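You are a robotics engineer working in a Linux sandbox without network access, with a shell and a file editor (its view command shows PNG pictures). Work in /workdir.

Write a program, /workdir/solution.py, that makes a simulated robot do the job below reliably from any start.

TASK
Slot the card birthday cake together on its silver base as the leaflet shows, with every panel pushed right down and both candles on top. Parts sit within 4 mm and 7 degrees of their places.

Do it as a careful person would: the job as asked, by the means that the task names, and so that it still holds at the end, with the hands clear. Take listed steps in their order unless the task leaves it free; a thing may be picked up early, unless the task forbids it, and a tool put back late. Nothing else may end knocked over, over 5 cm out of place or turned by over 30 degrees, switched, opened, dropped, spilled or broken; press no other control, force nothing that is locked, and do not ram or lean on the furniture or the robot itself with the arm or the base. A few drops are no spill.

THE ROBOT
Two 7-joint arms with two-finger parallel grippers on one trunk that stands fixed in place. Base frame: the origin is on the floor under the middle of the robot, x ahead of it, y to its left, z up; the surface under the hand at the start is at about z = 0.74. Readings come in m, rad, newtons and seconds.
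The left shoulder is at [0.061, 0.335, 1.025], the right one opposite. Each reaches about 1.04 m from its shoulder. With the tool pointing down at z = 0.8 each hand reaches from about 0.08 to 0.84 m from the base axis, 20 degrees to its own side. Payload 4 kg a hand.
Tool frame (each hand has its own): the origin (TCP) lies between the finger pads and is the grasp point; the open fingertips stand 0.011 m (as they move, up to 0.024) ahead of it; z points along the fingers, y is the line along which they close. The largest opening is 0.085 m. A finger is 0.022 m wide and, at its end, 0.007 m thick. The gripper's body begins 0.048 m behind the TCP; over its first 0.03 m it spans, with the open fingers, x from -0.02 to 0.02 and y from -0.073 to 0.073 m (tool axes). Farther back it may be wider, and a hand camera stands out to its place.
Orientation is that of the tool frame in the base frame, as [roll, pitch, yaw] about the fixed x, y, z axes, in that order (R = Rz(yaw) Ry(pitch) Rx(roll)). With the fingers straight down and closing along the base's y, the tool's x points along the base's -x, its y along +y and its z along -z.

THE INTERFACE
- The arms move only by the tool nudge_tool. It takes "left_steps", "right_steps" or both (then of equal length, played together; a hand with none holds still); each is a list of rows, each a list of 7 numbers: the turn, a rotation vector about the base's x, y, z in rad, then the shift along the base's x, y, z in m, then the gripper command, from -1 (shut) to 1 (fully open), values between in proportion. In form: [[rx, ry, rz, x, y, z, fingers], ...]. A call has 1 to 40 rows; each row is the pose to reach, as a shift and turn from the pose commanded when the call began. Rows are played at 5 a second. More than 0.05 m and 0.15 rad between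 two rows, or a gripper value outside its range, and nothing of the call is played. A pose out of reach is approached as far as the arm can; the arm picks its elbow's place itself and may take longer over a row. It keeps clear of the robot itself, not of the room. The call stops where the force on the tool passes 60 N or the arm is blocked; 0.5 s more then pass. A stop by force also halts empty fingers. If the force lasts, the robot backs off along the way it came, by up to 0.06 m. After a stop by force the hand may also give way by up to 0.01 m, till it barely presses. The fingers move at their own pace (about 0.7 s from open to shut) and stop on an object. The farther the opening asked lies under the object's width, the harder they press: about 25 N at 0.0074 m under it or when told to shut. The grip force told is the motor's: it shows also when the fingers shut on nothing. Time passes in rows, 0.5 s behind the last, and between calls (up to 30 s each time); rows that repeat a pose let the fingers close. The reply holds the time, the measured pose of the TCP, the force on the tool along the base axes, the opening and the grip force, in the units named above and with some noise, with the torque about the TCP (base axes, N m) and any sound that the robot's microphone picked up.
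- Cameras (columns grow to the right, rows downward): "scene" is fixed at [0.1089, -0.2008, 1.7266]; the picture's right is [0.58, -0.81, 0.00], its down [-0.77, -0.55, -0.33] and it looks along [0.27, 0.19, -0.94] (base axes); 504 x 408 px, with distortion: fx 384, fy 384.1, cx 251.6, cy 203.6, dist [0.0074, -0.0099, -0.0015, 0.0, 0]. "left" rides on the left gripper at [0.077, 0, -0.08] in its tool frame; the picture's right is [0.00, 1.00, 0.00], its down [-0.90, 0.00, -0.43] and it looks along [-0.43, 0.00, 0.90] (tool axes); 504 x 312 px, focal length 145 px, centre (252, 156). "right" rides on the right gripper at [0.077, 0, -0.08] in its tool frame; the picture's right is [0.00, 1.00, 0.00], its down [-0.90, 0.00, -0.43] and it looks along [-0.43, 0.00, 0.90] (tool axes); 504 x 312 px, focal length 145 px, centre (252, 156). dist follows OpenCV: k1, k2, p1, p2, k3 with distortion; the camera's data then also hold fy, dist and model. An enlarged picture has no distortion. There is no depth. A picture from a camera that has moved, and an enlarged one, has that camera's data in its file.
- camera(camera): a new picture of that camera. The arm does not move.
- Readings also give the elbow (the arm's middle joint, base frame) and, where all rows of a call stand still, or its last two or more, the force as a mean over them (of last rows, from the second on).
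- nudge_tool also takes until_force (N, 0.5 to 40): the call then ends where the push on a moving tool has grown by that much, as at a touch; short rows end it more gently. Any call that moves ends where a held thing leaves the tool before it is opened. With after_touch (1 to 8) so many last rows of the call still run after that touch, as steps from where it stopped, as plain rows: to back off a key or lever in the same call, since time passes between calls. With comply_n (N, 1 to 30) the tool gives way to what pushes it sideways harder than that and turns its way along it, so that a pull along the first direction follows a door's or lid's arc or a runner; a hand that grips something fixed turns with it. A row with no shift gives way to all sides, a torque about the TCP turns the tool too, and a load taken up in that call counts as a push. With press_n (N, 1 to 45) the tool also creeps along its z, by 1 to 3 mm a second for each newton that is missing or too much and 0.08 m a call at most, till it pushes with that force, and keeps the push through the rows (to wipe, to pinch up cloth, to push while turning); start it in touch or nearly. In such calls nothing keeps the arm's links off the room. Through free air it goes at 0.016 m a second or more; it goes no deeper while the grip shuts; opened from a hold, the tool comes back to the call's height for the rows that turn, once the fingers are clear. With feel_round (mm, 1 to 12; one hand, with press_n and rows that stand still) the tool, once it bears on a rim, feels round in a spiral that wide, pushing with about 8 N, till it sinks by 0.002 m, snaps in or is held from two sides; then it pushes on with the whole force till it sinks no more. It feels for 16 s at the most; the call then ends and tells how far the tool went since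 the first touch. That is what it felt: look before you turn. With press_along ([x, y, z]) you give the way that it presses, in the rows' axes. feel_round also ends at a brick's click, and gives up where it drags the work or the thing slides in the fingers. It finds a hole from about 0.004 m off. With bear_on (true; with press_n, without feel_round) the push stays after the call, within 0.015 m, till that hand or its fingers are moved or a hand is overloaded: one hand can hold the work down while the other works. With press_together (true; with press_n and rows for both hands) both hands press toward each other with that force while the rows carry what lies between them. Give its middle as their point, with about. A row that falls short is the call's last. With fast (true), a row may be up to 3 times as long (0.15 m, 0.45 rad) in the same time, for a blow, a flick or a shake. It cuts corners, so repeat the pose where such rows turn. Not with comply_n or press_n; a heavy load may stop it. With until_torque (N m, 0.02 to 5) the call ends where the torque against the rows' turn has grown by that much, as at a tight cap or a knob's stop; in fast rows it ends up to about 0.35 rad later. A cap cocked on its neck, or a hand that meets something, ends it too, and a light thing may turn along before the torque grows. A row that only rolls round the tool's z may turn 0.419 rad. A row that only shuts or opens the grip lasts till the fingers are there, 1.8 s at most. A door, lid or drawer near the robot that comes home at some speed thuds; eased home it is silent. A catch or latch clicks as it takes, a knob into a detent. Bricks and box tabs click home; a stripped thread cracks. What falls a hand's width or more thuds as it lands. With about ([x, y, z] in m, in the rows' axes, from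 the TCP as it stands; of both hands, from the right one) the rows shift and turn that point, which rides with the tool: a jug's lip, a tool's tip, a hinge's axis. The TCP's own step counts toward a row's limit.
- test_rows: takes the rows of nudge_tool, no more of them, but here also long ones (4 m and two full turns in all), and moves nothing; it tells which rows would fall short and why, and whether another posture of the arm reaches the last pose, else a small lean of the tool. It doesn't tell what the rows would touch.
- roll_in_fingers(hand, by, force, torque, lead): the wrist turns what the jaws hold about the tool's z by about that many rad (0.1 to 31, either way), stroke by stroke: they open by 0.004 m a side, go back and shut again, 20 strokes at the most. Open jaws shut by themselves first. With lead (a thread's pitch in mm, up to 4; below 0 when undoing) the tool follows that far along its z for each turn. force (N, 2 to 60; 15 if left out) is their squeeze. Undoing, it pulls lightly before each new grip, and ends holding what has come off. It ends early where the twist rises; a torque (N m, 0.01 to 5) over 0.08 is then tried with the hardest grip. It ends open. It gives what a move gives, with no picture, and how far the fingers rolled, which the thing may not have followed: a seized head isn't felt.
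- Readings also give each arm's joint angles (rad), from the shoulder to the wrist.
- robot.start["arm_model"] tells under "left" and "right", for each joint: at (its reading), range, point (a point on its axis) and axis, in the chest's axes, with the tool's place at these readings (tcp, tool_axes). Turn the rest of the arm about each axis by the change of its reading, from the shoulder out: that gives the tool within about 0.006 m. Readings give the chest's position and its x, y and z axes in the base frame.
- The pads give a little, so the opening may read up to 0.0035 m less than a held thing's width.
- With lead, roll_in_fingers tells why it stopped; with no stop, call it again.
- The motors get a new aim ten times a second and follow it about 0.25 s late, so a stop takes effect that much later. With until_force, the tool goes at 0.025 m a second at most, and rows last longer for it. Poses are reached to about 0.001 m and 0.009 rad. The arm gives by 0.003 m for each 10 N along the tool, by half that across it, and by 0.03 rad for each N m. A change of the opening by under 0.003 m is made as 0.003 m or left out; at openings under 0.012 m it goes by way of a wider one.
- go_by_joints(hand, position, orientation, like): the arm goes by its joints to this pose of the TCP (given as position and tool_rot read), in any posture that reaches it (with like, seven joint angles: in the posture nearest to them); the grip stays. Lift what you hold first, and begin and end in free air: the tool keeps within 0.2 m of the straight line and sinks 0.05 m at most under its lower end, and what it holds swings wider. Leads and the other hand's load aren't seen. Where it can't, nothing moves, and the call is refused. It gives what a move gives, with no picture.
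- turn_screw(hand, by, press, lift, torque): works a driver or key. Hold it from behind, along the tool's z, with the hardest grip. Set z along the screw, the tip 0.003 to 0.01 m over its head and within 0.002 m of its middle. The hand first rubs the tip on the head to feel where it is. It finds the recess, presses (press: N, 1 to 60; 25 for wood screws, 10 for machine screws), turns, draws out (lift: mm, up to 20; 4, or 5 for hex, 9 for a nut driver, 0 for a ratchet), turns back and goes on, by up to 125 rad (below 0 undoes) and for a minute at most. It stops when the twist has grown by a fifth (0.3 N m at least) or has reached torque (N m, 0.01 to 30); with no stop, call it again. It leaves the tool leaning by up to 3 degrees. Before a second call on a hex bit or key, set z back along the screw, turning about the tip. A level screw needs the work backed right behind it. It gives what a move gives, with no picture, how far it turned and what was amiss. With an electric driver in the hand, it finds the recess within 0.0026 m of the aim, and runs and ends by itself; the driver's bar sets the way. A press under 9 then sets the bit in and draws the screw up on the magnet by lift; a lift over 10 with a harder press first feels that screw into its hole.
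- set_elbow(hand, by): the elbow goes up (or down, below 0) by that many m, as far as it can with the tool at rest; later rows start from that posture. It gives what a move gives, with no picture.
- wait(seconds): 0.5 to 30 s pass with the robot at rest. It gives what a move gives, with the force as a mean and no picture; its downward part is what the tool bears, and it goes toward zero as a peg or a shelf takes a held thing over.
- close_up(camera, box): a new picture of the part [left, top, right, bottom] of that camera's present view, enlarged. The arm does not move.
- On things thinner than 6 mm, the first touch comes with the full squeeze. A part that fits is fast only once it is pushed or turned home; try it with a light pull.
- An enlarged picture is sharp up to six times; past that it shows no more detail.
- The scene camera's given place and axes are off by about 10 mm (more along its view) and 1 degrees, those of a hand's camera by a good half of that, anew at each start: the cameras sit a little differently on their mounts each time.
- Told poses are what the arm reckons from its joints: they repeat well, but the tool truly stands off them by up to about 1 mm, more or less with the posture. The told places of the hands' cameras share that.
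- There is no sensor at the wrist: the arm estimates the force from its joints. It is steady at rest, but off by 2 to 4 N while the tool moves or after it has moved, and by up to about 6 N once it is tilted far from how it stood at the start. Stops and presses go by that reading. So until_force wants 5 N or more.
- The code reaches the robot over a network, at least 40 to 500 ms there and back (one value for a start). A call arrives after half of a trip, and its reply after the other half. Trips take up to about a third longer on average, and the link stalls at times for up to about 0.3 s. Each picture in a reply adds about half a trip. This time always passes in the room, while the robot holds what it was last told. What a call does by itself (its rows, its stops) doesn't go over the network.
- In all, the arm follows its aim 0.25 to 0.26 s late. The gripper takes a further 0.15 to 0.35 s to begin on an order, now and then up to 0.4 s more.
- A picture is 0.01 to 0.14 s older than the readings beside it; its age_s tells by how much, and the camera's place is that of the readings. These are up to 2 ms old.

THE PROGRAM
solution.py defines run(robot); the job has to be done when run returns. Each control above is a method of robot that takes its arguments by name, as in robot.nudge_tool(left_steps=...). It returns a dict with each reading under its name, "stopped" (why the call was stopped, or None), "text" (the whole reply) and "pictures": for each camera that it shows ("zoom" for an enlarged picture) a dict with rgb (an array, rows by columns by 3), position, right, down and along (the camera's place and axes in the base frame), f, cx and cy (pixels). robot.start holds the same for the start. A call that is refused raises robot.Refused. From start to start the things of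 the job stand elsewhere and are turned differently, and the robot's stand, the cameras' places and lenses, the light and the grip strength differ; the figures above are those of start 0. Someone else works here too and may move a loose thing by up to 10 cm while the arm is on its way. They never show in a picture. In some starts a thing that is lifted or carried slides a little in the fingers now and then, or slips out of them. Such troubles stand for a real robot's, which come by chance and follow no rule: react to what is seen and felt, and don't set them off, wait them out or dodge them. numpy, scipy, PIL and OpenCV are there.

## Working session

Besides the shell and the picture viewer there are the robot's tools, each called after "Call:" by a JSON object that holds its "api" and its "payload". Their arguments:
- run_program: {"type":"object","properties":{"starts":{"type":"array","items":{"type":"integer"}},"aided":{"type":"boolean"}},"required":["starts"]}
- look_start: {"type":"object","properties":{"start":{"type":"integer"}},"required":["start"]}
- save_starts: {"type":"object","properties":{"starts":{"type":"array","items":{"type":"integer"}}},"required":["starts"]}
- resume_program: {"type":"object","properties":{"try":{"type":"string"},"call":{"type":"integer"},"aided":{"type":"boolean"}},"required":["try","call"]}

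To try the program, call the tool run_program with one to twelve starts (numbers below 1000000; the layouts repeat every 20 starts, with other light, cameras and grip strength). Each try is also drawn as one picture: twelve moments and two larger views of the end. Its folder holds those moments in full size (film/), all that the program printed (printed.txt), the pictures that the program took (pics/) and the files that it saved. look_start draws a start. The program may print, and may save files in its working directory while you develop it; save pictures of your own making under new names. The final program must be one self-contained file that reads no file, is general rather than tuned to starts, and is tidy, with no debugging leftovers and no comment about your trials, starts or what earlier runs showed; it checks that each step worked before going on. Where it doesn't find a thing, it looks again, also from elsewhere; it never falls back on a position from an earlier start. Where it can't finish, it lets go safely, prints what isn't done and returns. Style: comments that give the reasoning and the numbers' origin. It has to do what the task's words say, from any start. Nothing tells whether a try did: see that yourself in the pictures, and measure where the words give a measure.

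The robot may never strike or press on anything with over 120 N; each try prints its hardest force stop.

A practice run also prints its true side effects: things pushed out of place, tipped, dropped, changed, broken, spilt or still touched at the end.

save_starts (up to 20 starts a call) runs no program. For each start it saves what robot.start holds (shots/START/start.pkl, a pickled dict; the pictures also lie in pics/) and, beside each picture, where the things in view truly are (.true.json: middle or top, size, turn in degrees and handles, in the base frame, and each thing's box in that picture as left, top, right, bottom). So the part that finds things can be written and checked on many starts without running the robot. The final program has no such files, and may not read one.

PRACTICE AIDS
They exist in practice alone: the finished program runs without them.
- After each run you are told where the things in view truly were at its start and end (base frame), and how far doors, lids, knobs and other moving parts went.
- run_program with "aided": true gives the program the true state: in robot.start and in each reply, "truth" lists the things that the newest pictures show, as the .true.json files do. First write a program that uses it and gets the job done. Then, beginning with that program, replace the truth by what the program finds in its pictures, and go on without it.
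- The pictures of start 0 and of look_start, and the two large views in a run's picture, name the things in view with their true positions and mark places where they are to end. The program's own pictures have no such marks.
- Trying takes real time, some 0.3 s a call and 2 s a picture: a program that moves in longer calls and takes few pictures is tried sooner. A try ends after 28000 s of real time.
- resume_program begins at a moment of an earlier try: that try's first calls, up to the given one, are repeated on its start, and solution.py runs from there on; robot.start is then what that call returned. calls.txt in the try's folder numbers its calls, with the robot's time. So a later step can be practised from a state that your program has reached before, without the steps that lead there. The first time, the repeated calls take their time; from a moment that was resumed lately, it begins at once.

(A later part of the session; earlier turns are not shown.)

```bash
cd /workdir && cat src/d_hand.py src/e_push.py
```

```text
# --------------------------------------------------------------------------------- the hands

SHOULDER = np.array([0.061, 0.335, 1.025])        # the left one
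FINGERTIP = 24 * MM                               # shut fingertips ahead of the tool's origin
WRIST = 0.31                                      # the wrist behind it, from the arm's model
WRIST_NEAR, WRIST_FAR = 0.275, 0.69               # from the shoulder, short of the elbow's stops
WIDE, APPROACH, RELEASE, SHUT = 85 * MM, 22 * MM, 14 * MM, 0.0      # openings
ROW_SHIFT, ROW_TURN, ROWS = 0.048, 0.145, 40      # just within what nudge_tool takes


def pointing_down(p, yaw=0.0, lean=0.0):
    """A tool pose; the lean tips the fingers the way that the camera looks."""
    return Pose(p, turn(Z * yaw) @ turn(-Y * lean) @ np.diag([-1, 1, -1]))


class Hand:
    """One arm with its gripper and camera.

    The last joint is in the middle of its range at a yaw of half a turn, so the hands work
    within about a quarter turn of that. Turning further (towards inward) swings the elbow in,
    away from the room's walls.
    """

    def __init__(self, robot, name):
        self.robot, self.name = robot, name
        self.side = 1 if name == "left" else -1
        self.neutral, self.inward = self.side * 2 * QUARTER, self.side * 3 * QUARTER
        self.shoulder = SHOULDER * [1, self.side, 1]
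        self.read(robot.start)
        self.aim = self.pose                      # the pose that rows count from
        self.opening = WIDE
        self.held = None                          # the held part's frame in the tool's
        self.lens = View(robot.start["pictures"][name])
        self.camera = self.pose.inverse() * self.lens.told
        self.mount = Pose()

    def read(self, reply):
        R = Rotation.from_euler("xyz", reply[self.name + "_tool_rot"]).as_matrix()
        self.pose = Pose(reply[self.name + "_position"], R)
        self.width = reply[self.name + "_width"]

    def check_hold(self):
        if self.held and self.width < CARD / 2:
            self.held = None
            raise Slipped("it slipped out of the fingers")

    def note_hold(self, held):
        """Note where the part lies in the fingers. The pads hold it square and in their middle."""
        self.held = Pose(held.p * [1, 0, 1], turn(np.cross(held.R[:, 1], Y)) @ held.R)

    def reach(self, tool):
        """Distance from the shoulder to the wrist."""
        return length(tool(-Z * WRIST) - self.shoulder)

    def reaches(self, tool):
        """Whether the arm gets there. It needs 0.08 m beside the other arm's shoulder and elbow."""
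        return WRIST_NEAR < self.reach(tool) < WRIST_FAR and -self.side * tool.p[1] < SHOULDER[1] - 0.08

    def look(self, points=None):
        """A picture, enlarged round the points if there are any."""
        if points is None:
            picture = self.robot.camera(camera=self.name)["pictures"][self.name]
        else:
            size = np.array(self.lens.rgb.shape[1::-1])
            pixels = self.lens.project(points, self.pose * self.camera * self.mount)
            low = np.clip(pixels.min(axis=0), 0, size - 20)
            high = np.clip(pixels.max(axis=0), low + 20, size)
            box = np.r_[low, high].tolist()
            picture = self.robot.close_up(camera=self.name, box=box)["pictures"]["zoom"]
        return View(picture, self.mount)

    def play(self, poses, **options):
        """Play these poses as rows; returns why the arm stopped, if it did."""
        for first in range(0, len(poses), ROWS):
            chunk = poses[first:first + ROWS]
            rows = np.array([[*turn_between(self.aim.R, pose.R), *(pose.p - self.aim.p),
                              2 * self.opening / WIDE - 1] for pose in chunk])
            reply = self.robot.nudge_tool(**{self.name + "_steps": rows.tolist()}, **options)
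            self.read(reply)
            self.aim = self.pose if reply["stopped"] else chunk[-1]
            self.check_hold()
            if reply["stopped"]:
                return reply["stopped"]
        return None

    def way(self, targets, step):
        """Rows along straight legs through the targets, and one more to come to rest."""
        poses = [self.aim]
        for target in targets:
            start = poses[-1]
            shift, rotation = target.p - start.p, turn_between(start.R, target.R)
            count = int(max(length(shift) / step, length(rotation) / ROW_TURN)) + 1
            poses += [Pose(start.p + shift * share, turn(rotation * share) @ start.R)
                      for share in np.arange(1, count + 1) / count]
        return poses[1:] + poses[-1:]

    def arrive(self, target, stopped):
        """Check that the hand got there; short of its aim, rows count from where it is."""
        off = length(self.pose.p - target.p)
        self.aim = self.pose if stopped or off > 1.5 * MM else target
        if stopped or off > 6 * MM:
            raise Trouble(f"the {self.name} hand did not get there: {stopped or 'out of reach'}")

    def move(self, *targets, step=ROW_SHIFT, opening=None):
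        """Go through free air."""
        if opening is not None:
            self.opening = opening
        self.arrive(targets[-1], self.play(self.way(targets, step)))

    def push(self, *targets):
        """Go slowly, and stop at a push of 10 N; returns how far over the last target it ended."""
        self.play(self.way(targets, step=5 * MM), until_force=10)
        return self.pose.p[2] - targets[-1].p[2]

    def set_fingers(self, opening):
        self.opening = opening
        self.play([self.aim])

    def rise_to(self, z):
        """The pose straight above, as the first leg of a move; no lower than the hand is."""
        return self.aim.at_height(max(z, self.aim.p[2]))

    def swing(self, tool, like):
        """Go there by the joints, into the posture nearest to these joint angles."""
        reply = self.robot.go_by_joints(
            hand=self.name, position=tool.p.tolist(), like=like,
            orientation=Rotation.from_matrix(tool.R).as_euler("xyz").tolist())
        self.read(reply)
        self.arrive(tool, reply["stopped"])
        self.check_hold()

    def unwind(self, p):
        """Go there in a plain elbow-up posture.

        Rows leave the elbow to drift a little with each round trip, till a joint is at its end.
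        """
        bearing = np.angle(flat(p - self.shoulder))
        self.swing(pointing_down(p, self.neutral), [-self.side * bearing, 0.3, 0, 1.6, 0, 1.3, 0])


# ------------------------------------------------------------------- pushing a fallen panel

# Boxes round the shut gripper and its camera, in mm: from and to along the tool's x, half the
# size along its y, and the height over the fingertips at which each begins.
GRIPPER = [(-11, 11, 11, 0), (-13, 13, 32, 38), (-17, 17, 45, 49), (-25, 25, 60, 68), (25, 100, 25, 85)]
FINGER_X, FINGER_Y = 11 * MM, 7 * MM              # half the size of the shut tips


def hull(boxes):
    """Points all over the boxes' undersides, in the tool's axes from the fingertips."""
    return np.array([(x, y, -z) for low, high, half, z in boxes
                     for x in np.linspace(low, high, (high - low) // 6 + 2)
                     for y in np.linspace(-half, half, half // 3 + 2)]) * MM


class Clutter:
    """Maps of the table, made of points on the board, on the tops of blocks and round cards.

    heights, undersides: how high things are, and how much room there is under them.
    inside: the distance to the board's edge. room: that to the nearest thing; negative within it.
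    """
    STEP, CELLS = 2 * MM, 600

    def __init__(self, board, blocks, cards):
        self.board = board[0, 2]
        self.corner = flat(board).mean() - self.STEP * self.CELLS / 2 * (1 + 1j)
        heights = np.full([self.CELLS] * 2, self.board - BOARD_THICKNESS)
        points = np.vstack([board, *blocks, *cards])
        np.maximum.at(heights, self.cells(flat(points)), points[:, 2])
        heights = ndimage.grey_closing(heights, 2)

        undersides = np.full_like(heights, np.inf)
        points = np.vstack([*(block * [1, 1, 0] for block in blocks), *cards])
        np.minimum.at(undersides, self.cells(flat(points)), points[:, 2])
        self.undersides = np.nan_to_num(ndimage.minimum_filter(undersides, 3), posinf=0)

        # The leaflet stands somewhere behind the board, and leans back by 0.19 over 0.26.
        behind = self.corner.real + self.STEP * np.arange(self.CELLS) - board[:, 0].max()
        self.heights = heights + (behind[:, None] - 20 * MM).clip(0) * 0.26 / 0.19
        distance = partial(ndimage.distance_transform_edt, sampling=self.STEP)
        self.inside = distance(heights > self.board - MM)
        free = self.heights < self.board + MM
        self.room = distance(free) - distance(~free)

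    def cells(self, spots):
        spots = (spots - self.corner) / self.STEP + (0.5 + 0.5j)
        return tuple(k.astype(int).clip(0, self.CELLS - 1) for k in (spots.real, spots.imag))

    def stops(self, cells, z):
        """Whether something is in the way of a card's edge at that height."""
        return (self.heights[cells] > z + 5 * MM) & (self.undersides[cells] < z + 2 * MM)

    def height(self, points, margin=0.0):
        """The greatest height within the margin round each point."""
        widened = ndimage.maximum_filter(self.heights, 2 * round(margin / self.STEP) + 1)
        return widened[self.cells(flat(points))]

    def floor(self, tips, yaw, boxes):
        """How low the fingertips may go at these spots for these boxes to stay 2 mm clear."""
        points = pointing_down([0, 0, 0], yaw)(hull(boxes)) + unflat(tips)[..., None, :]
        return (self.height(points, 2 * MM) - points[..., 2]).max(axis=-1)


class Berth:
    """Where and how a fallen panel has to lie to be scooped up.

    It lies along the board's near edge, in the gap between the candles' and the panels' holders,
    with one end overhanging. Its top points to the middle and a little outward, which brings
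    part of the top tier past the edge while the centre of mass is still on the board.
    """
    OUTWARD = 0.22

    def __init__(self, board, near):
        middle = (board[:, 1].min() + board[:, 1].max()) / 2
        self.side = side = 1 if near[1] > middle else -1
        self.y = middle + side * 0.157
        self.edge = board[abs(board[:, 1] - self.y) < 0.01, 0].min()
        self.up = -side * 1j * np.exp(-side * 1j * self.OUTWARD)

    def cost(self, middle, up):
        """How far a panel is from here, in m. It is turned in the gap, while well on the board."""
        askew, aside = abs(np.angle(up / self.up)), abs(middle.imag - self.y)
        inside = middle.real - self.edge - 11 * MM
        return (0.06 * askew * (1 - ramp(aside, 0.04, 0.1)) + 0.2 * ramp(aside, 0.04, 0.1)
                + (aside - 5 * MM).clip(0) + 0.5 * inside
                + 1.2 * (0.06 * ramp(askew, 0.2, 0.7) - inside).clip(0) + (inside - 0.2).clip(0))

    def grip(self, part, pose):
        """The point of the top edge that is a finger's width past the board, or None."""
        top, along = pose(Z * part.height), pose.R[:, 0]
        if abs(np.angle(flat(pose.R[:, 2]) / self.up)) > 0.25:
            return None
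        offset = (self.edge - FINGER_X - 7 * MM - top[0]) / along[0]
        near = abs(pose(part.outline())[:, 1].mean() - self.y) < 0.03
        return top + along * offset if near and abs(offset) < part.tiers[-1][0] / 2 - 3 * MM else None


@dataclass
class Push:
    cost: float
    start: Pose          # of the tool
    end: Pose
    on_floor: bool       # the tips have to run on what the panel lies on
    goal: np.ndarray     # where the panel's middle should end


def plan_pinches(part, pose, clutter):
    """Free tool poses round the top edge of a leaning panel, each with the panel's place in it.

    The tool may stand up to 35 degrees steeper than the panel, which swings into line as it is
    lifted. The open fingers take 11 mm more room on each side.
    """
    pose = pose * upright([0, 0, 0], 0 if pose.R[0, 0] < 0 else np.pi)
    boxes = [(low, high, half + 11, z) for low, high, half, z in GRIPPER]
    swept = np.vstack([hull(boxes) - Z * back for back in (0, 0.015, 0.03)])
    end = part.tiers[-1][0] / 2 - FINGER_X
    for steeper, along in itertools.product((0, 0.2, 0.4, 0.6), (0, end, -end)):
        square = pointing_down([along, 0, part.height - 12 * MM])
        tips = pose * square * Pose(R=turn(X * steeper * np.sign(pose.R[2, 1])))
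        points = tips(swept)
        if -tips.R[2, 2] > np.cos(0.5) and (points[:, 2] > clutter.height(points, 4 * MM)).all():
            back = Pose(-Z * FINGERTIP)
            yield tips * back, (square * back).inverse()


def plan_pushes(part, pose, clutter, berth):
    """Straight pushes with the shut fingers that nothing is in the way of, each at its best length.

    The fingers come about square to the card's edges, in lanes 4 mm apart. Only their narrow
    sides push a card on the floor, as their rounded backs would climb on it. A push d at r from the centre of mass turns
    a sliding card by (r x d) / (r^2 + its mean squared radius).
    """
    rim = pose(part.outline())[::2]
    middle, up = flat(rim).mean(), flat(pose.R[:, 2])
    ring, step = flat(rim) - middle, 2 * MM
    spread = np.mean(abs(ring) ** 2)
    # Where it touches something already, the maps' error is allowed for: 3 mm deeper into it.
    crowded = clutter.height(rim, 4 * MM) > rim[:, 2] + 5 * MM
    least_room = np.where(crowded, clutter.room[clutter.cells(flat(rim))].clip(max=0) - 3 * MM, 0)
    least_inside = clutter.inside[clutter.cells(middle)] - step
    pushes = []
    angles = np.angle(up) + np.add.outer(np.arange(4) * QUARTER, [-0.25, 0, 0.25]).ravel()
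    for angle, backs in itertools.product(angles, (False, True)):
        way, yaw = np.exp(1j * angle), nearest_yaw(angle + backs * QUARTER, np.pi)
        front, half = (FINGER_Y + 3 * MM, FINGER_X) if backs else (FINGER_X, FINGER_Y)
        # From here on, the way is the real axis. The fingers come down 8 mm behind the panel.
        edges = ring / way
        lanes = np.arange(edges.imag.min() + 2 * MM, edges.imag.max(), 4 * MM)
        each = np.arange(len(lanes))
        behind, *flanks = (np.where(abs(edges.imag - lanes[:, None] - aside) < band, edges.real, 1)
                           for aside, band in ((0, half + 4 * MM), (-8 * MM, 2 * MM), (8 * MM, 2 * MM)))
        first = behind.argmin(axis=1)
        # They slide off a corner unless the edge runs on to both sides.
        glancing = np.min(flanks, axis=2).max(axis=0) > edges.real[first] + 8 * MM
        tips = edges.real[first] - front - 8 * MM + 1j * lanes + step * np.arange(70)[:, None]
        levels = np.maximum.accumulate(clutter.floor(middle + tips * way, yaw, GRIPPER))
        ground = clutter.floor(middle + tips[0] * way, yaw, GRIPPER[:1])
        on_ground = (levels == ground) & (ground < clutter.board + HOLDER + MM)
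        edge = rim[first, 2] - levels             # how far up the fingers it is met
        free = (edge < 35 * MM) & (edge > np.where(on_ground, -3 * MM, 8 * MM))

        shift, spin, costs, goals = np.zeros(len(lanes), complex), np.ones(len(lanes), complex), [], []
        for k, tip in enumerate(tips):
            arms = edges * spin[:, None]
            ahead = arms + (shift - tip)[:, None]
            depth = np.where(abs(ahead.imag) < half, front - ahead.real, 0)
            arm, depth = arms[each, depth.argmax(axis=1)], depth.max(axis=1).clip(0, 2 * step)
            turned = -arm.imag * depth / (spread + abs(arm) ** 2)
            shift, spin = shift + depth - 1j * turned * arm, spin * np.exp(1j * turned)
            centre = middle + shift * way
            cells = clutter.cells(centre[:, None] + ring * spin[:, None])
            room = clutter.room[cells]
            bumps = (clutter.stops(cells, rim[:, 2]) & (room < least_room)).any(axis=1)
            # The longer the push, the less sure its end: keep farther from the board's edges.
            topples = clutter.inside[clutter.cells(centre)] < np.minimum(
                least_inside, 6 * MM + 0.15 * abs(shift))
            free[k:] &= ~bumps & ~topples & (abs(np.angle(spin)) < 0.9)
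            cramped = 1 - ramp(room, 0, 20 * MM).mean(axis=1)
            costs.append(berth.cost(centre, up * spin) + 0.1 * cramped + 0.05 * k * step)
            goals.append(centre)
            free[k] &= abs(shift) > 2 * MM
        on_floor = edge <= 8 * MM
        costs = np.where(free, costs, np.inf) + 0.1 * (glancing | on_floor & backs)
        for lane, k in enumerate(costs.argmin(axis=0)):
            if free[k, lane]:
                z = levels[k, lane] + FINGERTIP + (0 if on_floor[k, lane] else 3 * MM)
                start, end = (pointing_down(unflat(spot) + Z * z, yaw)
                              for spot in middle + tips[[0, k], lane] * way)
                pushes.append(Push(costs[k, lane], start, end, on_floor[k, lane], unflat(goals[k][lane])))
    return pushes
```

```bash
cd /workdir && sed -n 1,330p src/f_job.py
```

```text
# ----------------------------------------------------------------------------------- the job
# Heights count from the base's top. The tallest things are the panels (0.088) and, at the very
# end, the candles on them (0.127).

CARRY = 0.11              # a carried panel's lowest point
CARRY_CANDLE = 0.145
LOOK = 0.13               # the tool while it looks at a standing part
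TRAVEL = 0.2              # the empty tool
HOVER = 0.23              # the same when going by the joints, which may sink by 0.05
OVERVIEW = 0.3


class Aim:
    """How likely a slot is to lie so far off where it was seen, along the card and across it.

    The cameras are good to about 1 mm. Most of that error is the same from one part to the
    next, so what the taps tell is kept for the next part of the kind.
    """
    STEP = 0.1 * MM

    def __init__(self, play):
        self.play = np.array(play)
        self.offsets = grid([0, 0, 0], 4 * MM, self.STEP)
        self.chance = np.exp(-(length(self.offsets) / MM) ** 2 / 2)

    def best(self):
        catches = ndimage.gaussian_filter(self.chance, 0.6 * self.play / self.STEP, mode="constant")
        return self.offsets[np.unravel_index(catches.argmax(), catches.shape)]

    def note(self, offset, went_in):
        fits = 0.9 * np.exp(-length((self.offsets - offset)[..., :2] / self.play) ** 4) + 0.02
        self.chance *= fits if went_in else 1 - fits
        if went_in:
            self.chance = ndimage.gaussian_filter(self.chance, 0.5 * MM / self.STEP)


class Job:
    def __init__(self, robot):
        self.robot = robot
        self.hands = [Hand(robot, "left"), Hand(robot, "right")]    # the worker, the watcher
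        self.base = None
        self.board = None         # points all over its top
        self.stands = {}          # each part's pose in its holder
        self.parts = leaflet()
        self.todo = list(self.parts)
        self.aims = {(hand, colour): Aim(PLAY[colour]) for hand in self.hands for colour in PLAY}

    @property
    def worker(self):
        return self.hands[0]

    @property
    def watcher(self):
        return self.hands[1]

    def over_base(self, x, y, z):
        return self.base.p + [x, y, z]

    def do(self):
        self.find_base()
        self.calibrate(self.worker)
        self.go_aside(self.worker)
        self.calibrate(self.watcher)
        self.take_stock()
        while self.todo:
            self.add(self.todo[0])
            self.todo.pop(0)
        self.stand_up([part for part in self.parts if not part.tiers])

    # ---- the base and the cameras

    def find_base(self):
        """Look for the base from beside the table's middle, then from nearer and farther."""
        for x in (0.45, 0.35, 0.55):
            for hand in self.hands:
                hand.unwind([x, hand.side * 0.3, TABLE + 0.34])
            middle = [0.5, 0, TABLE + BOARD_THICKNESS + BASE_THICKNESS]
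            scene = View(self.robot.camera(camera="scene")["pictures"]["scene"])
            spots = [spot_base(view, middle, 0.35) for view in [scene] + [h.look() for h in self.hands]]
            place, score = max(spots, key=lambda spot: spot[1])
            if score > DISC_SCORE:
                self.base = upright(place)
                return
        raise Trouble("the base is nowhere to be seen")

    def respot_base(self, hand):
        """Find the base anew in a whole picture: it is loose, and may have been moved."""
        place, score = spot_base(hand.look(), self.base.p, 0.15)
        if score > DISC_SCORE:
            self.base = Pose(place, self.base.R)

    def calibrate(self, hand):
        """Find how the hand's camera really sits, and the base with it.

        Three views half a turn apart in all swing the camera round the tool's axis, which
        shows where that axis is. A fourth, slanted one from aside fixes the heights.
        """
        for _ in range(3):
            hand.move(pointing_down(self.over_base(0, 0, TRAVEL), hand.neutral))
            self.respot_base(hand)
            sightings = []
            for quarters in (1, 2, 3):
                hand.move(pointing_down(self.over_base(0, 0, 0.11), hand.side * quarters * QUARTER))
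                seen, edges = empty_base_edges(hand.look(self.base(BASE_BOX * 1.1)), self.base)
                self.base = seen.at_height(self.base.p[2])
                sightings.append(edges)
            self.watch(hand)
            sightings.append(empty_base_edges(hand.look(self.base(BASE_BOX * 1.1)), self.base)[1])
            mount, base, misfit = fit_mount(sightings, self.base)
            # A view has 210 edge points; those of a good fit lie within about 0.15 mm.
            if min(len(edges.points) for edges in sightings) > 80 and np.mean(abs(misfit) < 0.5) > 0.85:
                hand.mount, self.base = mount, base
                return
        raise Trouble(f"the {hand.name} camera's views of the base do not agree")

    def go_high(self, hand, p):
        """Go up, and over to there in a plain posture."""
        if hand.aim.p[2] < self.base.p[2] + HOVER - 0.01:
            hand.move(hand.rise_to(self.base.p[2] + HOVER))
        hand.unwind(p)

    def go_aside(self, hand, ahead=0.0, out=0.29):
        """Go high over the hand's half of the board, well clear of the other hand."""
        self.go_high(hand, self.over_base(ahead, hand.side * out, OVERVIEW))

    def watch(self, hand, swing=0.0):
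        """Stand beside the base, looking across it with the fingers out of the picture."""
        beside = pointing_down([0, hand.side * 0.21, 0.23], hand.inward, lean=0.7)
        post = upright(self.base.p, hand.side * swing) * beside
        if length(hand.aim.p - post.p) > 0.015:
            hand.move(hand.rise_to(self.base.p[2] + TRAVEL), post, opening=WIDE)

    def see_base(self, slots=()):
        """Measure the base with the worker's camera, which shares the errors of its arm."""
        hand = self.worker
        base = track_base(hand.look(self.base(BASE_BOX)), self.base, slots)
        if base is None:
            self.respot_base(hand)
            base = track_base(hand.look(self.base(BASE_BOX)), self.base, slots)
        if base is None:
            raise Trouble("the base is not in view")
        self.base = base

    def see_slots(self):
        """Measure the base's turn too: from over its middle, all the empty slots are in view."""
        hand = self.worker
        slots = np.array([part.place.p[0] for part in self.todo if part.colour == "pink"])
        if len(slots):
            over = pointing_down(self.over_base(0, 0, TRAVEL), self.seat(self.todo[0]).yaw)
            hand.move(hand.rise_to(over.p[2]), over)
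            self.see_base(slots)

    # ---- finding and taking a part

    def overview(self, hand, ahead=0.0):
        """A picture of the hand's half of the board."""
        self.go_aside(hand, ahead)
        return hand.look(self.base.p + corners([-0.22, -hand.side * 0.1, 0], [0.2, hand.side * 0.45, 0]))

    def take_stock(self):
        """Note the board and where the parts wait, to steer a fallen panel past them."""
        views = [self.overview(hand) for hand in self.hands[::-1]]
        places = grid(self.base.p - Z * BASE_THICKNESS, 0.48, 1.5 * MM)
        self.board = np.vstack([places[board_area(view, places)] for view in views])
        for part in self.parts:
            for guess in (guess for view in views for guess in survey(view, self.base, part)):
                if all(length((guess.p - other.p)[:2]) > 0.025 for other in self.stands.values()):
                    self.stands[part] = guess
                    break

    def find(self, part):
        """Where the part stands, or None; the hand on whose side that is becomes the worker."""
        emptied = [pose.p for other, pose in self.stands.items() if other not in self.todo]
        for ahead, swing in ((0, 0), (-0.06, 0.35), (0.04, -0.35)):
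            for _ in self.hands:
                guesses = survey(self.overview(self.worker, ahead), self.base, part)
                # An empty holder looks much like a small panel, so those come last.
                guesses.sort(key=lambda guess: any(length(guess.p - p) < 0.025 for p in emptied))
                for guess in guesses:
                    pose = self.look_closely(part, guess, swing)
                    if pose:
                        return pose
                self.hands.reverse()
        return None

    def look_closely(self, part, guess, swing):
        """Look at the part's face, about 35 degrees from above, from beyond it."""
        hand = self.worker
        yaw = nearest_yaw(guess.yaw + QUARTER, hand.neutral) + swing
        for lean in np.linspace(0.3, 0, 7):       # upright enough to be within reach
            spot = upright(guess.p, yaw)(-X * lean / 15)
            tool = pointing_down(spot, yaw, lean).at_height(self.base.p[2] + LOOK)
            if hand.reach(tool) < WRIST_FAR:
                break
        travel = self.base.p[2] + TRAVEL
        hand.move(hand.rise_to(travel), tool.at_height(travel), tool, opening=WIDE)
        return match_standing(hand.look(guess(part.box(15 * MM))), part, guess)

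    def grip_pose(self, part, pose):
        """The tool's pose to take the part that stands there."""
        hand = self.worker

        def tool(along, lean):
            tips = [along, 0, part.height - part.grip_depth]
            return pose * pointing_down(tips, lean=lean) * Pose(-Z * FINGERTIP)

        if hand.reach(tool(part.grip_along, 0)) > WRIST_NEAR:
            return tool(part.grip_along, 0)
        # Too near the shoulder: take it towards the end (45 mm out clears the crossing panel
        # at 30 mm) and lean the wrist away along the card.
        away = np.sign((pose.p - hand.shoulder) @ pose.R[:, 0])
        along = away * min(45 * MM, part.width / 2) if part.tiers else 0
        for lean in np.linspace(0, 0.35, 15):
            if hand.reach(tool(along, -away * lean)) > WRIST_NEAR:
                break
        return tool(along, -away * lean)

    def grip(self, part, pose):
        """Bring the open fingers down over the standing part, and shut them on its faces."""
        hand = self.worker
        if hand.push(self.grip_pose(part, pose)) < 3 * MM:
            hand.set_fingers(SHUT)
            if CARD / 2 < hand.width < 2 * CARD:
                hand.note_hold(hand.pose.inverse() * pose)
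                return
        self.let_go()
        raise Slipped("the fingers missed it")

    def take(self, part, pose):
        """Take the part that stands there, while the watcher stands by."""
        hand = self.worker
        self.watch(self.watcher)
        pose = upright(pose.p, nearest_yaw(pose.yaw, hand.side * (2.5 if part.tiers else 1.5) * QUARTER))
        tool = self.grip_pose(part, pose)
        over = tool.at_height(self.base.p[2] + LOOK)
        hand.move(hand.rise_to(over.p[2]), over, tool.shifted(Z * (part.grip_depth + 10 * MM)),
                  opening=APPROACH)
        self.grip(part, pose)
        for twin, stand in list(self.stands.items()):     # it may have taken the other of two
            if part in self.stands and twin.name == part.name and length(stand.p - pose.p) < 0.025:
                self.stands[twin], self.stands[part] = self.stands[part], stand

    def set_down(self, part):
        """Stand the held part on the board, with the fingers loosely round it; returns its pose."""
        hand = self.worker
        spot = upright(self.over_base(-0.02, hand.side * 0.15, part.tab - BASE_THICKNESS), hand.neutral)
        self.carry(part, spot)
        hand.move(self.holding_at(spot.shifted(Z * 0.03)))
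        hand.push(self.holding_at(spot.shifted(-Z * 4 * MM)))
        hand.held = None
        # Bearing down with 10 N as they open, the fingers get 3 mm farther over a shallow hold.
        hand.move(hand.pose.shifted(-Z * 3 * MM), opening=12 * MM)
        return spot

    def regrip(self, part):
        """Take a fresh, straight grip on the held part."""
        self.inspect(part)
        self.grip(part, self.set_down(part))
        self.see_slots()

    def retrieve(self, part, near, radius):
        """Pick the part up if it lies fallen within the radius; False if it is not seen there."""
        if not part.tiers:
            return False
        rescue = Rescue(self, part)
        pose = rescue.search(near, radius)
        if pose:
            rescue.pick_up(pose)
            self.regrip(part)
        return bool(pose)

    def fetch(self, part):
        """Take the part from where it stands, or else from wherever it lies."""
        self.see_slots()
        pose = self.find(part)
        if pose:
            self.take(part, pose)
        elif not self.retrieve(part, self.base.p, 0.45):
            raise Trouble(f"the {part.name} was not found")

    # ---- putting it in

    def holding_at(self, pose):
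        """The tool's pose that brings the held part to this pose."""
        return pose * self.worker.held.inverse()

    def carry(self, part, pose):
        """Draw the held part straight up, gently at first, and bring it high over this pose."""
        hand = self.worker
        z = self.base.p[2] + (CARRY + part.tab if part.tiers else CARRY_CANDLE)
        now = hand.aim * hand.held
        way = [now.shifted(Z * 8 * MM), now.at_height(z), pose.at_height(z)]
        hand.move(*map(self.holding_at, way))

    def inspect(self, part):
        """Show the part's face to the watcher over the base, to see how it lies in the fingers."""
        hand = self.worker
        self.carry(part, upright(self.base.p, hand.neutral))
        for swing in (0, 0.25):
            self.watch(self.watcher, swing)
            guess = hand.pose * hand.held
            pose = match_held(self.watcher.look(guess(part.box(20 * MM))), part, guess)
            if pose:
                hand.note_hold(hand.pose.inverse() * pose)
                return

    def seat(self, part):
        """The part's place on the base, turned the way round that suits the wrist."""
        place = self.base * part.place
        return upright(place.p, nearest_yaw(place.yaw, self.worker.side * 2.5 * QUARTER))

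    def lower(self, part):
        """Tap with the held part till its slot takes it, and lower it; True if it is in.

        A tap asks for 4 mm more than the slot's mouth allows, which makes about 6 N. Heights
        are good to about 1 mm, so a part that bears 2 mm early has slid in the fingers.
        """
        hand, aim = self.worker, self.aims[self.worker, part.colour]
        for _ in range(5):
            offset = aim.best()
            over, tap = (self.holding_at(self.seat(part) * Pose(offset + Z * (part.catch + height)))
                         for height in (3 * MM, -4 * MM))
            over_mouth = hand.push(over, over, tap) - 4 * MM
            if over_mouth > 2 * MM:
                return False
            aim.note(offset, went_in=over_mouth < -2 * MM)
            if over_mouth < -2 * MM:
                return self.sink(part, offset)
        return False
```

```bash
cd /workdir && sed -n 330,700p src/f_job.py
```

```text
    def sink(self, part, offset):
        """Slide the part down its slot; True if it got past the last crossing, 17 mm over its seat.

        A pink panel can lean by 3 degrees, which puts it 2 mm beside a cream one's slit. So where
        the part sticks, it is raised a little and tried to both sides.
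        """
        hand = self.worker
        for along, rise in ((0, 0), (2 * MM, 4 * MM), (-2 * MM, 4 * MM)):
            end = self.holding_at(self.seat(part) * Pose(offset + X * along + Z * part.release))
            way = [end.at_height(hand.aim.p[2] + rise)] if rise else []
            if hand.push(*way, end) + part.release < 14 * MM:
                return True
        return False

    def put_in(self, part):
        """Bring the held part into its place; True if it went in."""
        for attempt in range(4):
            if attempt:
                self.inspect(part)
                self.see_slots()
            self.carry(part, self.seat(part))
            self.see_base()
            # However far it may have slid in the fingers, it hangs clear at this height.
            clear = part.catch + part.grip_depth + 3 * MM
            self.worker.move(self.holding_at(self.seat(part).shifted(Z * clear)))
            self.see_base()
            if self.lower(part):
                return True
        return False

    def let_go(self):
        """Take any push off, open just enough, and draw the fingers straight up."""
        hand = self.worker
        hand.held = None
        hand.play([hand.pose])
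        hand.set_fingers(max(RELEASE, hand.opening))
        hand.move(hand.aim.shifted(Z * 0.035), step=0.02)

    def press_down(self, part):
        """Push on the panel's top edge with the shut fingertips; True if that edge is home.

        Touch tells a height to 0.6 mm and the cameras that of the base to 0.9 mm.
        """
        hand = self.worker
        tips = pointing_down([part.grip_along, 0, part.height])
        tool = self.seat(part) * tips * Pose(-Z * FINGERTIP)
        over = tool.shifted(Z * 0.025)
        hand.move(over.at_height(max(over.p[2], hand.aim.p[2])), over, opening=SHUT)
        proud = hand.push(tool.shifted(-Z * 6 * MM)) - 6 * MM
        hand.move(over)
        return abs(proud) < 3 * MM

    def is_home(self, part):
        """Check the part just let go: a panel by pushing it down, a candle by sight."""
        if part.tiers:
            return self.press_down(part)
        self.watch(self.worker)
        return self.see_candle(part) is not None

    def add(self, part):
        """Put one part on the cake, and check that it is there."""
        lost = None               # where it got away
        for _ in range(8):
            try:
                if self.worker.held:
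                    self.regrip(part)
                elif lost is None:
                    self.fetch(part)
                elif not self.retrieve(part, lost, 0.19):
                    # Over its place it may have dropped right in.
                    if abs(flat(lost - self.seat(part).p)) < 0.06 and self.is_home(part):
                        return
                    self.fetch(part)
                if self.put_in(part):
                    self.let_go()
                    if self.is_home(part):
                        return
                    lost = self.seat(part).p
            except Slipped:
                lost = self.worker.pose.p
        raise Trouble(f"the {part.name} would not go into its place")

    # ---- the candles

    def see_candle(self, part):
        """The pose of the candle on the cake, or None.

        From its own side, its lowest 25 mm show against the tall cream panel.
        """
        seat = self.base * part.place
        hand = max(self.hands, key=lambda hand: hand.side * part.place.p[1])
        for swing in (0, 0.25):
            self.watch(hand, swing)
            pose = match_candle(hand.look(seat(part.box(15 * MM))), seat, 0, 25 * MM,
                                [5 * MM, 0, 4 * MM, 0, 0.2, 0])
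            if pose and abs(pose.p[2] - seat.p[2]) < 3.5 * MM:
                return pose
        return None

    def stand_up(self, candles):
        """See that the candles stand upright, and right those that lean.

        A candle balances on the pink panel's edge within 3 degrees, or tips over to 9.
        """
        shifts = np.zeros(len(candles))
        for _ in range(8):
            poses = [self.see_candle(part) for part in candles]
            if not all(poses):
                raise Trouble("a candle is not in its place")
            leans = np.array([pose.R[:, 2] @ self.base.R[:, 0] for pose in poses])
            worst = abs(leans).argmax()
            if abs(leans[worst]) < np.radians(4.5):
                return
            self.cage(candles[worst], shifts[worst])
            self.watch(self.worker)
            shifts[worst] -= np.sign(leans[worst]) * MM
        raise Trouble("a candle leans")

    def cage(self, part, shift):
        """Bring the fingers up to both edges of a candle, 1.5 mm short of squeezing it."""
        hand = self.worker
        tips = (self.base * part.place)([shift, 0, CANDLE_BODY - 8 * MM])
        tool = pointing_down(tips + Z * FINGERTIP, self.base.yaw + hand.inward)
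        hand.move(tool.at_height(self.base.p[2] + TRAVEL), tool.shifted(Z * 0.03), opening=40 * MM)
        if hand.push(tool) < 3 * MM:
            hand.set_fingers(CANDLE_WIDTH + 1.5 * MM)
            hand.set_fingers(30 * MM)
        self.let_go()

    def finish(self):
        """Take both hands clear. What one still holds is first set down on the board."""
        if self.base is None:                     # they have not come down yet
            return
        if self.worker.held:
            with suppress(Trouble, self.robot.Refused):
                self.set_down(self.todo[0])
                self.let_go()
        for hand in self.hands:
            with suppress(Trouble, self.robot.Refused):
                self.go_aside(hand)


class Rescue:
    """Gets a fallen panel back into the fingers.

    A flat card cannot be pinched off the board. So it is pushed to the board's edge till its top
    overhangs, and there a finger goes under it.
    """
    LEAN = np.radians(55)         # of the scooping tool; any more, and its body meets the table
    GAP = 13 * MM                 # lets the upper finger pass over the card

    def __init__(self, job, part):
        self.job, self.part, self.hand = job, part, None
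        self.chart()

    def chart(self):
        """Map the board, the base, the holders and the parts that stand.

        If this panel stands in its holder or on the cake, it needs no rescue.
        """
        job = self.job
        places = job.stands | {part: job.seat(part) for part in job.parts if part not in job.todo}
        disc = grid(job.base.p, BASE_RADIUS, MM)
        blocks = [stand(part.holder()) for part, stand in job.stands.items()]
        cards = [pose(part.outline()) for part, pose in places.items() if part is not self.part]
        self.clutter = Clutter(job.board, [disc[length(disc - job.base.p) < BASE_RADIUS], *blocks], cards)
        self.standing = [*places.items(), (self.part, job.seat(self.part))]

    def use(self, hand):
        """Make this hand the worker. It may need the other's side, so the other goes far out."""
        job = self.job
        if hand is not self.hand:
            job.hands.sort(key=lambda other: other is not hand)
            job.go_aside(job.watcher, 0.56 - job.base.p[0], 0.4)
            self.hand = hand

    def reaching(self, *tools):
        """The hand that reaches all these poses, the nearer one if both do, or None."""
        able = [hand for hand in self.job.hands if all(map(hand.reaches, tools))]
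        return min(able, key=lambda hand: hand.reach(tools[0]), default=None)

    def middle(self, pose):
        return pose(self.part.outline()).mean(axis=0)

    def look(self, spot, aside=0.0):
        """Look at the spot from above; the panel's pose if it lies within about 0.04 m, or None."""
        job = self.job
        self.use(max(job.hands, key=lambda hand: hand.side * spot[1]))
        over = pointing_down(spot + aside, self.hand.neutral) * Pose(-self.hand.camera.p)
        try:
            job.go_high(self.hand, over.at_height(job.base.p[2] + HOVER).p)
        except job.robot.Refused:                 # too near the trunk
            return None
        box = np.r_[spot[:2], self.clutter.board] + corners([-0.11, -0.11, 0], [0.11, 0.11, 0])
        return match_fallen(self.hand.look(box), self.part, self.clutter, self.standing)

    def confirm(self, pose, seen_from):
        """The pose as a second look across the panel finds it, or None if that disagrees.

        A single row of dots also matches stretches of other panels, but not alike from two sides.
        """
        middle, across = self.middle(pose), np.cross(Z, pose.R[:, 0])
        for aside in (0.09, -0.09, 0):
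            if abs((seen_from - middle) @ across - aside) > 0.05:
                again = self.look(middle, aside * across)
                if again and length(self.middle(again) - middle) < 8 * MM \
                        and again.R[:, 2] @ pose.R[:, 2] > np.cos(0.4):
                    return again
        return None

    def search(self, near, radius):
        """The fallen panel's pose, or None. The steps let one picture or another show all of it."""
        spots = near + grid([0, 0, 0], radius, 0.06).reshape(-1, 3) * [1, 1.5, 1]
        spots = spots[(length(spots - near) < radius) & (self.clutter.height(spots, 0.02) >= self.clutter.board)]
        for spot in sorted(spots, key=lambda spot: length(spot - near)):
            pose = self.look(spot)
            if pose and len(self.part.tiers) == 1:
                pose = self.confirm(pose, spot)
            if pose:
                return pose
        return None

    def options(self, pose, berth):
        """What can be tried: its cost, where the fingers go, where the panel goes, and the act."""
        middle, grip = self.middle(pose), berth.grip(self.part, pose)
        if grip is not None:
            yield -0.06, grip, middle, partial(self.scoop, berth, pose, grip)
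        for tool, held in plan_pinches(self.part, pose, self.clutter):
            if self.reaching(tool):
                yield -0.06, tool.p, middle, partial(self.pinch, tool, held)
        for push in plan_pushes(self.part, pose, self.clutter, berth):
            if self.reaching(push.start, push.end):
                yield push.cost, push.start.p, push.goal, partial(self.shove, push)

    def pick_up(self, pose):
        """Take the panel where it leans, or push it to its berth, looking after each try."""
        job, ends = self.job, np.outer([0, self.part.height], Z)
        berth = Berth(job.board, self.middle(pose))
        duds = []                 # where the fingers went since the panel last moved

        def doubt(option):
            return option[0] + 0.05 * sum(length(option[1] - dud) < 0.015 for dud in duds)

        for _ in range(40):
            options = list(self.options(pose, berth))
            if not options:
                break
            _, spot, goal, act = min(options, key=doubt)
            with suppress(Trouble):
                act()
            if self.hand.held:
                return
            self.chart()
            before, pose = pose, self.search(goal, 0.19)
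            if pose is None:
                raise Slipped("it is out of sight")
            duds = [] if length(pose(ends) - before(ends)).max() > 4 * MM else duds + [spot]
        raise Trouble(f"the fallen {self.part.name} could not be picked up")

    def lift(self, held, *way):
        """Shut the fingers and lift the panel, gently while it swings in; then go this way."""
        hand = self.hand
        hand.set_fingers(SHUT)
        hand.note_hold(held if held.R[1, 1] > 0 else held * upright([0, 0, 0], np.pi))
        top = hand.aim.shifted(Z * 0.1)
        with suppress(Slipped):
            hand.move(top, step=5 * MM)
        hand.move(top, *way)

    def over_gap(self, tool):
        """The tool, turned as it is, high over a place that is always within reach."""
        return Pose(self.job.over_base(0, self.hand.side * 0.15, HOVER), tool.R)

    def withdraw(self, first):
        """Make this first step, out of touch, and go back up to the gap."""
        hand = self.hand
        off = hand.aim.shifted(first)
        clear = off.at_height(max(off.p[2] + 0.02, self.job.base.p[2] + LOOK))
        hand.move(off, off.shifted(Z * 0.02), clear, self.over_gap(off))

    def pinch(self, tool, held):
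        """Bring the open fingers round the top edge of a leaning panel, and take it."""
        self.use(self.reaching(tool))
        hand, near = self.hand, tool * Pose(-Z * 0.03)
        high = self.over_gap(pointing_down(tool.p, tool.yaw + np.pi))
        self.job.go_aside(hand)
        with suppress(Trouble):
            hand.move(high, near.at_height(self.job.base.p[2] + LOOK + 0.02), opening=APPROACH)
            hand.push(near, tool)
        if length(hand.pose.p - tool.p) < 4 * MM:
            self.lift(held, high)
        else:
            self.withdraw(-tool.R[:, 2] * 0.02)

    def shove(self, push):
        """Come down behind the panel and push it; it may push the base along, so look at that."""
        job = self.job
        self.use(self.reaching(push.start, push.end))
        hand, back = self.hand, push.start.p - push.end.p
        job.go_aside(hand)
        with suppress(Trouble):
            hand.move(self.over_gap(push.start), push.start.at_height(job.base.p[2] + LOOK), opening=SHUT)
            self.sweep(push)
        self.withdraw(back / length(back) * 3 * MM + Z * MM)
        job.see_base()

    def sweep(self, push):
        """Lower the shut tips and run them along, as long as they neither stick nor ride up.

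        They ride up on a flat card unless they run right on the floor, so that is felt first.
        They may rub on the board, but would drag the loose base or a holder along.
        """
        hand, z = self.hand, push.start.p[2]
        feel = 4 * MM if push.on_floor else 0
        over = hand.push(push.start.shifted(-Z * feel))
        if over > feel + 3 * MM:                  # they came down on something
            return
        if push.on_floor and over > MM:
            loose = z - FINGERTIP > self.clutter.board + MM
            z = hand.pose.p[2] + (0.5 if loose else -0.3) * MM
        stages = int(length(push.end.p - push.start.p) / 0.025) + 2
        for spot in np.linspace(push.start.p, push.end.p, stages):
            target = Pose(spot, push.start.R).at_height(z)
            if hand.push(target) > 1.5 * MM or length(hand.pose.p - target.p) > 4 * MM:
                return

    def scoop(self, berth, pose, grip):
        """Slide the lower finger along the table, under the top edge; shut, and lift.

        The hand of that side reaches round from the middle, with its camera towards the robot.
        It leans in full only low down; higher up, the wrist would bend past its stop.
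        """
        job = self.job
        self.use(max(job.hands, key=lambda hand: hand.side * berth.side))
        hand, side, board = self.hand, berth.side, self.clutter.board

        def tool(ahead, z, lean=self.LEAN, gap=self.GAP):
            """The pose that has the lower fingertip so far past the top edge, at that height."""
            tip = [grip[0], grip[1] + side * ahead, z]
            R = turn(-Z * side * berth.OUTWARD) @ turn(X * side * lean) @ pointing_down(tip).R
            return Pose(tip, R) * Pose([0, side * gap / 2, -FINGERTIP])

        way = [pointing_down(job.over_base(-0.1, side * 0.15, HOVER), side * QUARTER),
               tool(0, board + 0.18, lean=0.35), tool(0, board + 0.08)]
        job.go_aside(hand)
        hand.move(*way, tool(-0.01, board + 0.02), opening=self.GAP)
        # Its back meets the table when the fingertip is 5 mm under the board's top.
        z = board - 3.5 * MM
        if hand.push(tool(-0.01, z)) > 2 * MM:
            hand.move(*way[::-1])
            return
        hand.move(tool(-0.01, z), tool(0.01, z), step=3 * MM)
        # Lifted, the card swings into the pads' plane, held by its top 8 mm.
        self.lift(tool(8 * MM, grip[2], QUARTER, 0).inverse() * pose, *way[1::-1])


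def run(robot):
    job = Job(robot)
    try:
        job.do()
        print("The cake is built.")
    except (Trouble, robot.Refused) as trouble:
        print(f"The cake is not finished: {trouble}.")
        if job.todo:
            print("Not put in: " + ", ".join(part.name for part in job.todo))
    job.finish()
```

```bash
cd /workdir && cat dev/t21.py; cat dev/fallset.py; cat dev/wrap.py; ls runs/051_start47 | head -20; ls runs/051_start47/*.pkl | wc -l
```

```text
import sys; sys.path.insert(0,'/workdir/dev')
from fallset import *
run=sys.argv[1]; R,j=job_of(run); C=dict(cases(run))
src=open('/workdir/src/c_parts.py').read().split('def match_fallen')[1]
src=src.replace("    rolls = [","    print(len(pixels),len(lines),np.sort(doubts)[:5].round(2),pixel_mm); match_fallen.px=pixels\n    rolls = [").replace("        if scores.max()","        j=scores.argmax(); print('  doubt',doubts[k].round(2),'print',match_print(view,part,poses)[j].round(2),'dots',nearest(dots)[0][j].round(2),'sunk',sunk[j].round(2),'afloat',afloat[j].round(2),line.p.round(3),'tilt',np.degrees(np.arccos(poses[j].R[2,2])).round()) \n        if scores.max()")
exec('def match_fallen'+src,S.__dict__); ims=[]
for i in map(int,sys.argv[2:]):
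    v,p,cl,mine=setup(R,j,i,C[i]); print(i,[(t['centre'],t['tilt']) for t in mine]); r=S.match_fallen(v,p,cl.clutter,cl.standing); im=cv2.resize(bgr(R,i),None,fx=1.3,fy=1.3)
    for u in S.match_fallen.px: cv2.circle(im,tuple(np.round(u*1.3).astype(int)),3,(0,255,255),1)
    if r:
        for u in v.project(r(p.outline())): cv2.circle(im,tuple(np.round(u*1.3).astype(int)),1,(0,255,0),-1)
    ims.append(cv2.copyMakeBorder(im,0,700,0,700,0)[:560,:660])
cv2.imwrite('/workdir/view/a.png',np.hstack(ims))
# match_fallen on all the rescue pictures of some runs, with the job's real state
import sys,os; os.environ['OMP_NUM_THREADS']=os.environ['OPENBLAS_NUM_THREADS']='1'
sys.path.insert(0,'/workdir/dev')
from regress import *
import re,cv2
class Replay:
    class Refused(Exception): pass
    def __init__(s,R): s.R=R; s.start=R[0][2]; s.k=0
    def __getattr__(s,n):
        def f(**kw):
            s.k+=1; assert s.R[s.k][0]==n,(s.k,n,s.R[s.k][0]); return s.R[s.k][2]
        return f
def job_of(run):
    R=load(run); j=S.Job(Replay(R)); j.find_base(); j.calibrate(j.worker); j.go_aside(j.worker); j.calibrate(j.watcher); j.take_stock()
    return R,j
def cases(run):
    done=0; out=[]
    for l in open(f'/workdir/runs/{run}/log.txt'):
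        if re.search(r'#\d+ add ',l): done+=1
        m=re.search(r'#(\d+) match_fallen',l)
        if m: out.append((int(m.group(1)),done))
    return out
def setup(R,j,i,done):
    j.todo=j.parts[done:]; part=j.todo[0]; hand=[h for h in j.hands if h.name==R[i][1]['camera']][0]
    T=R[i][2]['truth']
    for t in T:
        if 'slotted' in t['name']: j.base=S.upright([*t['centre'][:2],j.base.p[2]],np.radians((t['yaw']+180)%180-90))
    homes=[j.seat(p)(S.Z*(p.height-p.tab)/2) for p in j.parts[:done] if p.name==part.name]
    mine=[t for t in T if t['name'].startswith(part.name[:9]) and all(S.length(t['centre']-h)>.006 for h in homes)]
    return S.View(pic(R,i),hand.mount),part,S.Rescue(j,part),mine
def work(run):
    R,j=job_of(run); out=[]
    for i,done in cases(run)[::STEP]:
        v,p,cl,mine=setup(R,j,i,done); t0=time.time(); S.match_fallen.score=0
        r=S.match_fallen(v,p,cl.clutter,cl.standing); t0=time.time()-t0
        size=np.array(v.rgb.shape[1::-1]); vis=[]
        for t in mine:
            a=np.radians(t['yaw']); e=np.array(t['centre'])+np.outer([-1,1],[np.cos(a),np.sin(a),0])*p.width/2; u=v.project(e)
            if (u>8).all() and (u<size-8).all() and t['tilt']>8: vis.append(t)
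        if r:
            c=r(S.Z*(p.height-p.tab)/2); t=min(mine,key=lambda t:S.length(c-t['centre'])) if mine else None
            err=S.length(c-t['centre'])*1e3 if t else 999
            kind='ok' if err<8 else 'FALSE'
            out.append((run,i,p.name,kind,'err %.0f tilt %.0f/%s score %.2f'%(err,np.degrees(np.arccos(r.R[2,2])),t and t['tilt'],S.match_fallen.score),t0,S.match_fallen.score))
        else: out.append((run,i,p.name,'MISS' if vis else 'none',str([(t['centre'],t['tilt']) for t in vis]),t0,0))
    return out
STEP=int(os.environ.get('STEP',1))
if __name__=='__main__':
    import multiprocessing as mp,collections
    runs=[os.path.basename(d) for a in sys.argv[1:] for d in sorted(glob.glob('/workdir/runs/%s*'%a))]
    with mp.Pool(os.cpu_count()) as P: O=sum(P.map(work,runs,1),[])
    pickle.dump(O,open('/tmp/fallset.pkl','wb'))
    for run in runs:
        o=[x for x in O if x[0]==run]; print(run,dict(collections.Counter(x[3] for x in o)),'max %.1fs'%max([x[5] for x in o]+[0]))
        for kind in ('MISS','FALSE'):
            if any(x[3]==kind for x in o): print('   ',kind,[(x[1],x[2][:8])+((round(x[6],2),) if kind=='FALSE' else ()) for x in o if x[3]==kind][:14])
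    for kind in ('ok','FALSE'): print(kind,'scores',np.percentile([x[6] for x in O if x[3]==kind] or [0],[0,5,25,50,75,95,100]).round(2))


# ======== dev wrapper ========
import pickle as _pk, traceback as _tb, time as _time, functools as _ft
_LOG=open('log.txt','w'); _REC=[]; _ST={'truth':[], 'clock':0,'last':None}
def _log(*a):
    print('%6.1f'%_ST['clock'],*a,file=_LOG,flush=True)
def _pack(o):
    o=dict(o)
    if o.get('pictures'):
        o['pictures']={k:{**p,'rgb':cv2.imencode('.png',p['rgb'])[1].tobytes()} for k,p in o['pictures'].items()}
    return o
class _Rec:
    def __init__(s,r):
        s._r=r; s.start=r.start; s.Refused=r.Refused; _REC.append(('start',{},_pack(r.start))); _ST['truth']=r.start.get('truth',[])
    def __getattr__(s,n):
        def f(**kw):
            try: o=getattr(s._r,n)(**kw)
            except s.Refused as e:
                _REC.append((n,kw,str(e))); _log('REFUSED',n,e); raise
            _REC.append((n,kw,_pack(o)))
            if 'truth' in o: _ST['truth']=o['truth']
            if 'clock' in o: _ST['clock']=o['clock']
            if 'left_position' in o: _ST['last']=o
            if o.get('stopped') and 'until_force' not in kw: _log('STOP #%d'%(len(_REC)-1),o['stopped'])
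            for l in o['text'].split('\n'):
                if 'out of reach' in l or 'sound' in l.lower() or 'thud' in l: _log('TEXT #%d'%(len(_REC)-1),l[:200])
            return o
        return f
def _r(v,k=1): return np.round(np.array(v)*1e3,k).tolist()
def _terr(name,c):
    T=[t for t in _ST['truth'] if name in t['name']]
    if not T: return ''
    t=min(T,key=lambda t:length(t['centre']-c)); return 'err %s tyaw %s ttilt %s'%(_r(c-t['centre']),t['yaw'],t['tilt'])
def _after(owner,name,say):
    f=owner[name] if isinstance(owner,dict) else getattr(owner,name)
    @_ft.wraps(f)
    def g(*a,**k):
        t=_time.process_time(); r=f(*a,**k)
        try: _log('#%d'%(len(_REC)-1),name,say(r,*a,**k),'(%.1fs)'%(_time.process_time()-t) if _time.process_time()-t>1 else '')
        except Exception as e: _log(name,'logfail',repr(e))
        return r
    if isinstance(owner,dict): owner[name]=g
    else: setattr(owner,name,g)
def _mid(part,pose): return pose(Z*(part.height-part.tab)/2)
_G=globals()
_after(_G,'fit_mount',lambda r,s,b:'mount %s base %s yaw %.4f good %.2f n %s %s'%(_r(r[0].p),_r(r[1].p),r[1].yaw,np.mean(abs(r[2])<.5),[len(e.points) for e in s],_terr('slotted',r[1].p-Z*.006)))
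_after(_G,'track_base',lambda r,v,b,s:r and 'moved %s yaw %.2f %s'%(_r((r.p-b.p)[:2],2),np.degrees(r.yaw),_terr('slotted',r.p-Z*.006)))
_after(_G,'survey',lambda r,v,b,p:'%s %s'%(p.name,[(_r(q.p[:2]-b.p[:2],0),round(np.degrees(q.yaw))) for q in r]))
_after(_G,'match_standing',lambda r,v,p,g:r and 'from guess %s yaw %.1f %s'%(_r(r.p-g.p),np.degrees(r.yaw),_terr(p.name[:9],_mid(p,r))))
_after(_G,'match_held',lambda r,v,p,g:r and 'from guess %s tilt %.1f %s'%(_r(_mid(p,r)-_mid(p,g)),np.degrees(turn_between(g.R,r.R)@g.R[:,1]),_terr(p.name[:9],_mid(p,r))))
_after(Aim,'note',lambda r,a,o,went_in:'%s %s'%(_r(o[:2]),went_in))
_after(Job,'see_candle',lambda r,j,p:r and 'at %s lean %.1f %s'%(_r(r.p-(j.base*p.place).p),np.degrees(r.R[0,2]),_terr('candle',_mid(p,r))))
_after(Hand,'push',lambda r,h,*t,**k:'short %.1f lat %s F %s %s'%(r*1e3,_r((t[-1].inverse()*h.pose).p[:2],2),_ST['last'][h.name+'_ft_force'],'stop' if _REC[-1][2]['stopped'] else ''))
def _fal(r,v,p,c,k):
    if not r: return None
    return 'at %s up %.0f tilt %.0f score %.2f %s'%(_r(r(p.outline()).mean(0),0),np.degrees(np.angle(flat(r.R[:,2]))),np.degrees(np.arccos(r.R[2,2])),match_fallen.score,_terr(p.name[:9],_mid(p,r)))
_after(_G,'match_fallen',_fal)
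_after(Rescue,'shove',lambda r,s,p:'%s %s -> %s floor %s goal %s cost %.0f'%(s.hand.name,_r(p.start.p-Z*FINGERTIP,0),_r(p.end.p[:2],0),p.on_floor,_r(p.goal[:2],0),p.cost*1e3))
for _n in ('scoop','pinch'): _after(Rescue,_n,lambda r,s,*a:'%s %s width %.1f'%(bool(s.hand.held),s.hand.name,s.hand.width*1e3))
for _n in ('lower','press_down','add','take','regrip','retrieve','cage'):
    if hasattr(Job,_n): _after(Job,_n,lambda r,j,*a,**k:'%s %s'%(getattr(a[0],'name',''),_r(r) if isinstance(r,float) else r))
_after(Hand,'unwind',lambda r,h,p:'%s off %s q %s'%(h.name,_r(h.pose.p-p),_ST['last'][h.name+'_joint angles']))
_init=Trouble.__init__
def _tinit(s,*a): _log('TROUBLE #%d'%(len(_REC)-1),*a); _init(s,*a)
Trouble.__init__=_tinit
_run=run
def run(robot):
    try: _run(_Rec(robot))
    finally:
        _pk.dump(_REC,open('rec.pkl','wb')); _LOG.flush()
calls.txt
film
film.png
log.txt
pics
printed.txt
rec.pkl
solution.py
1
```

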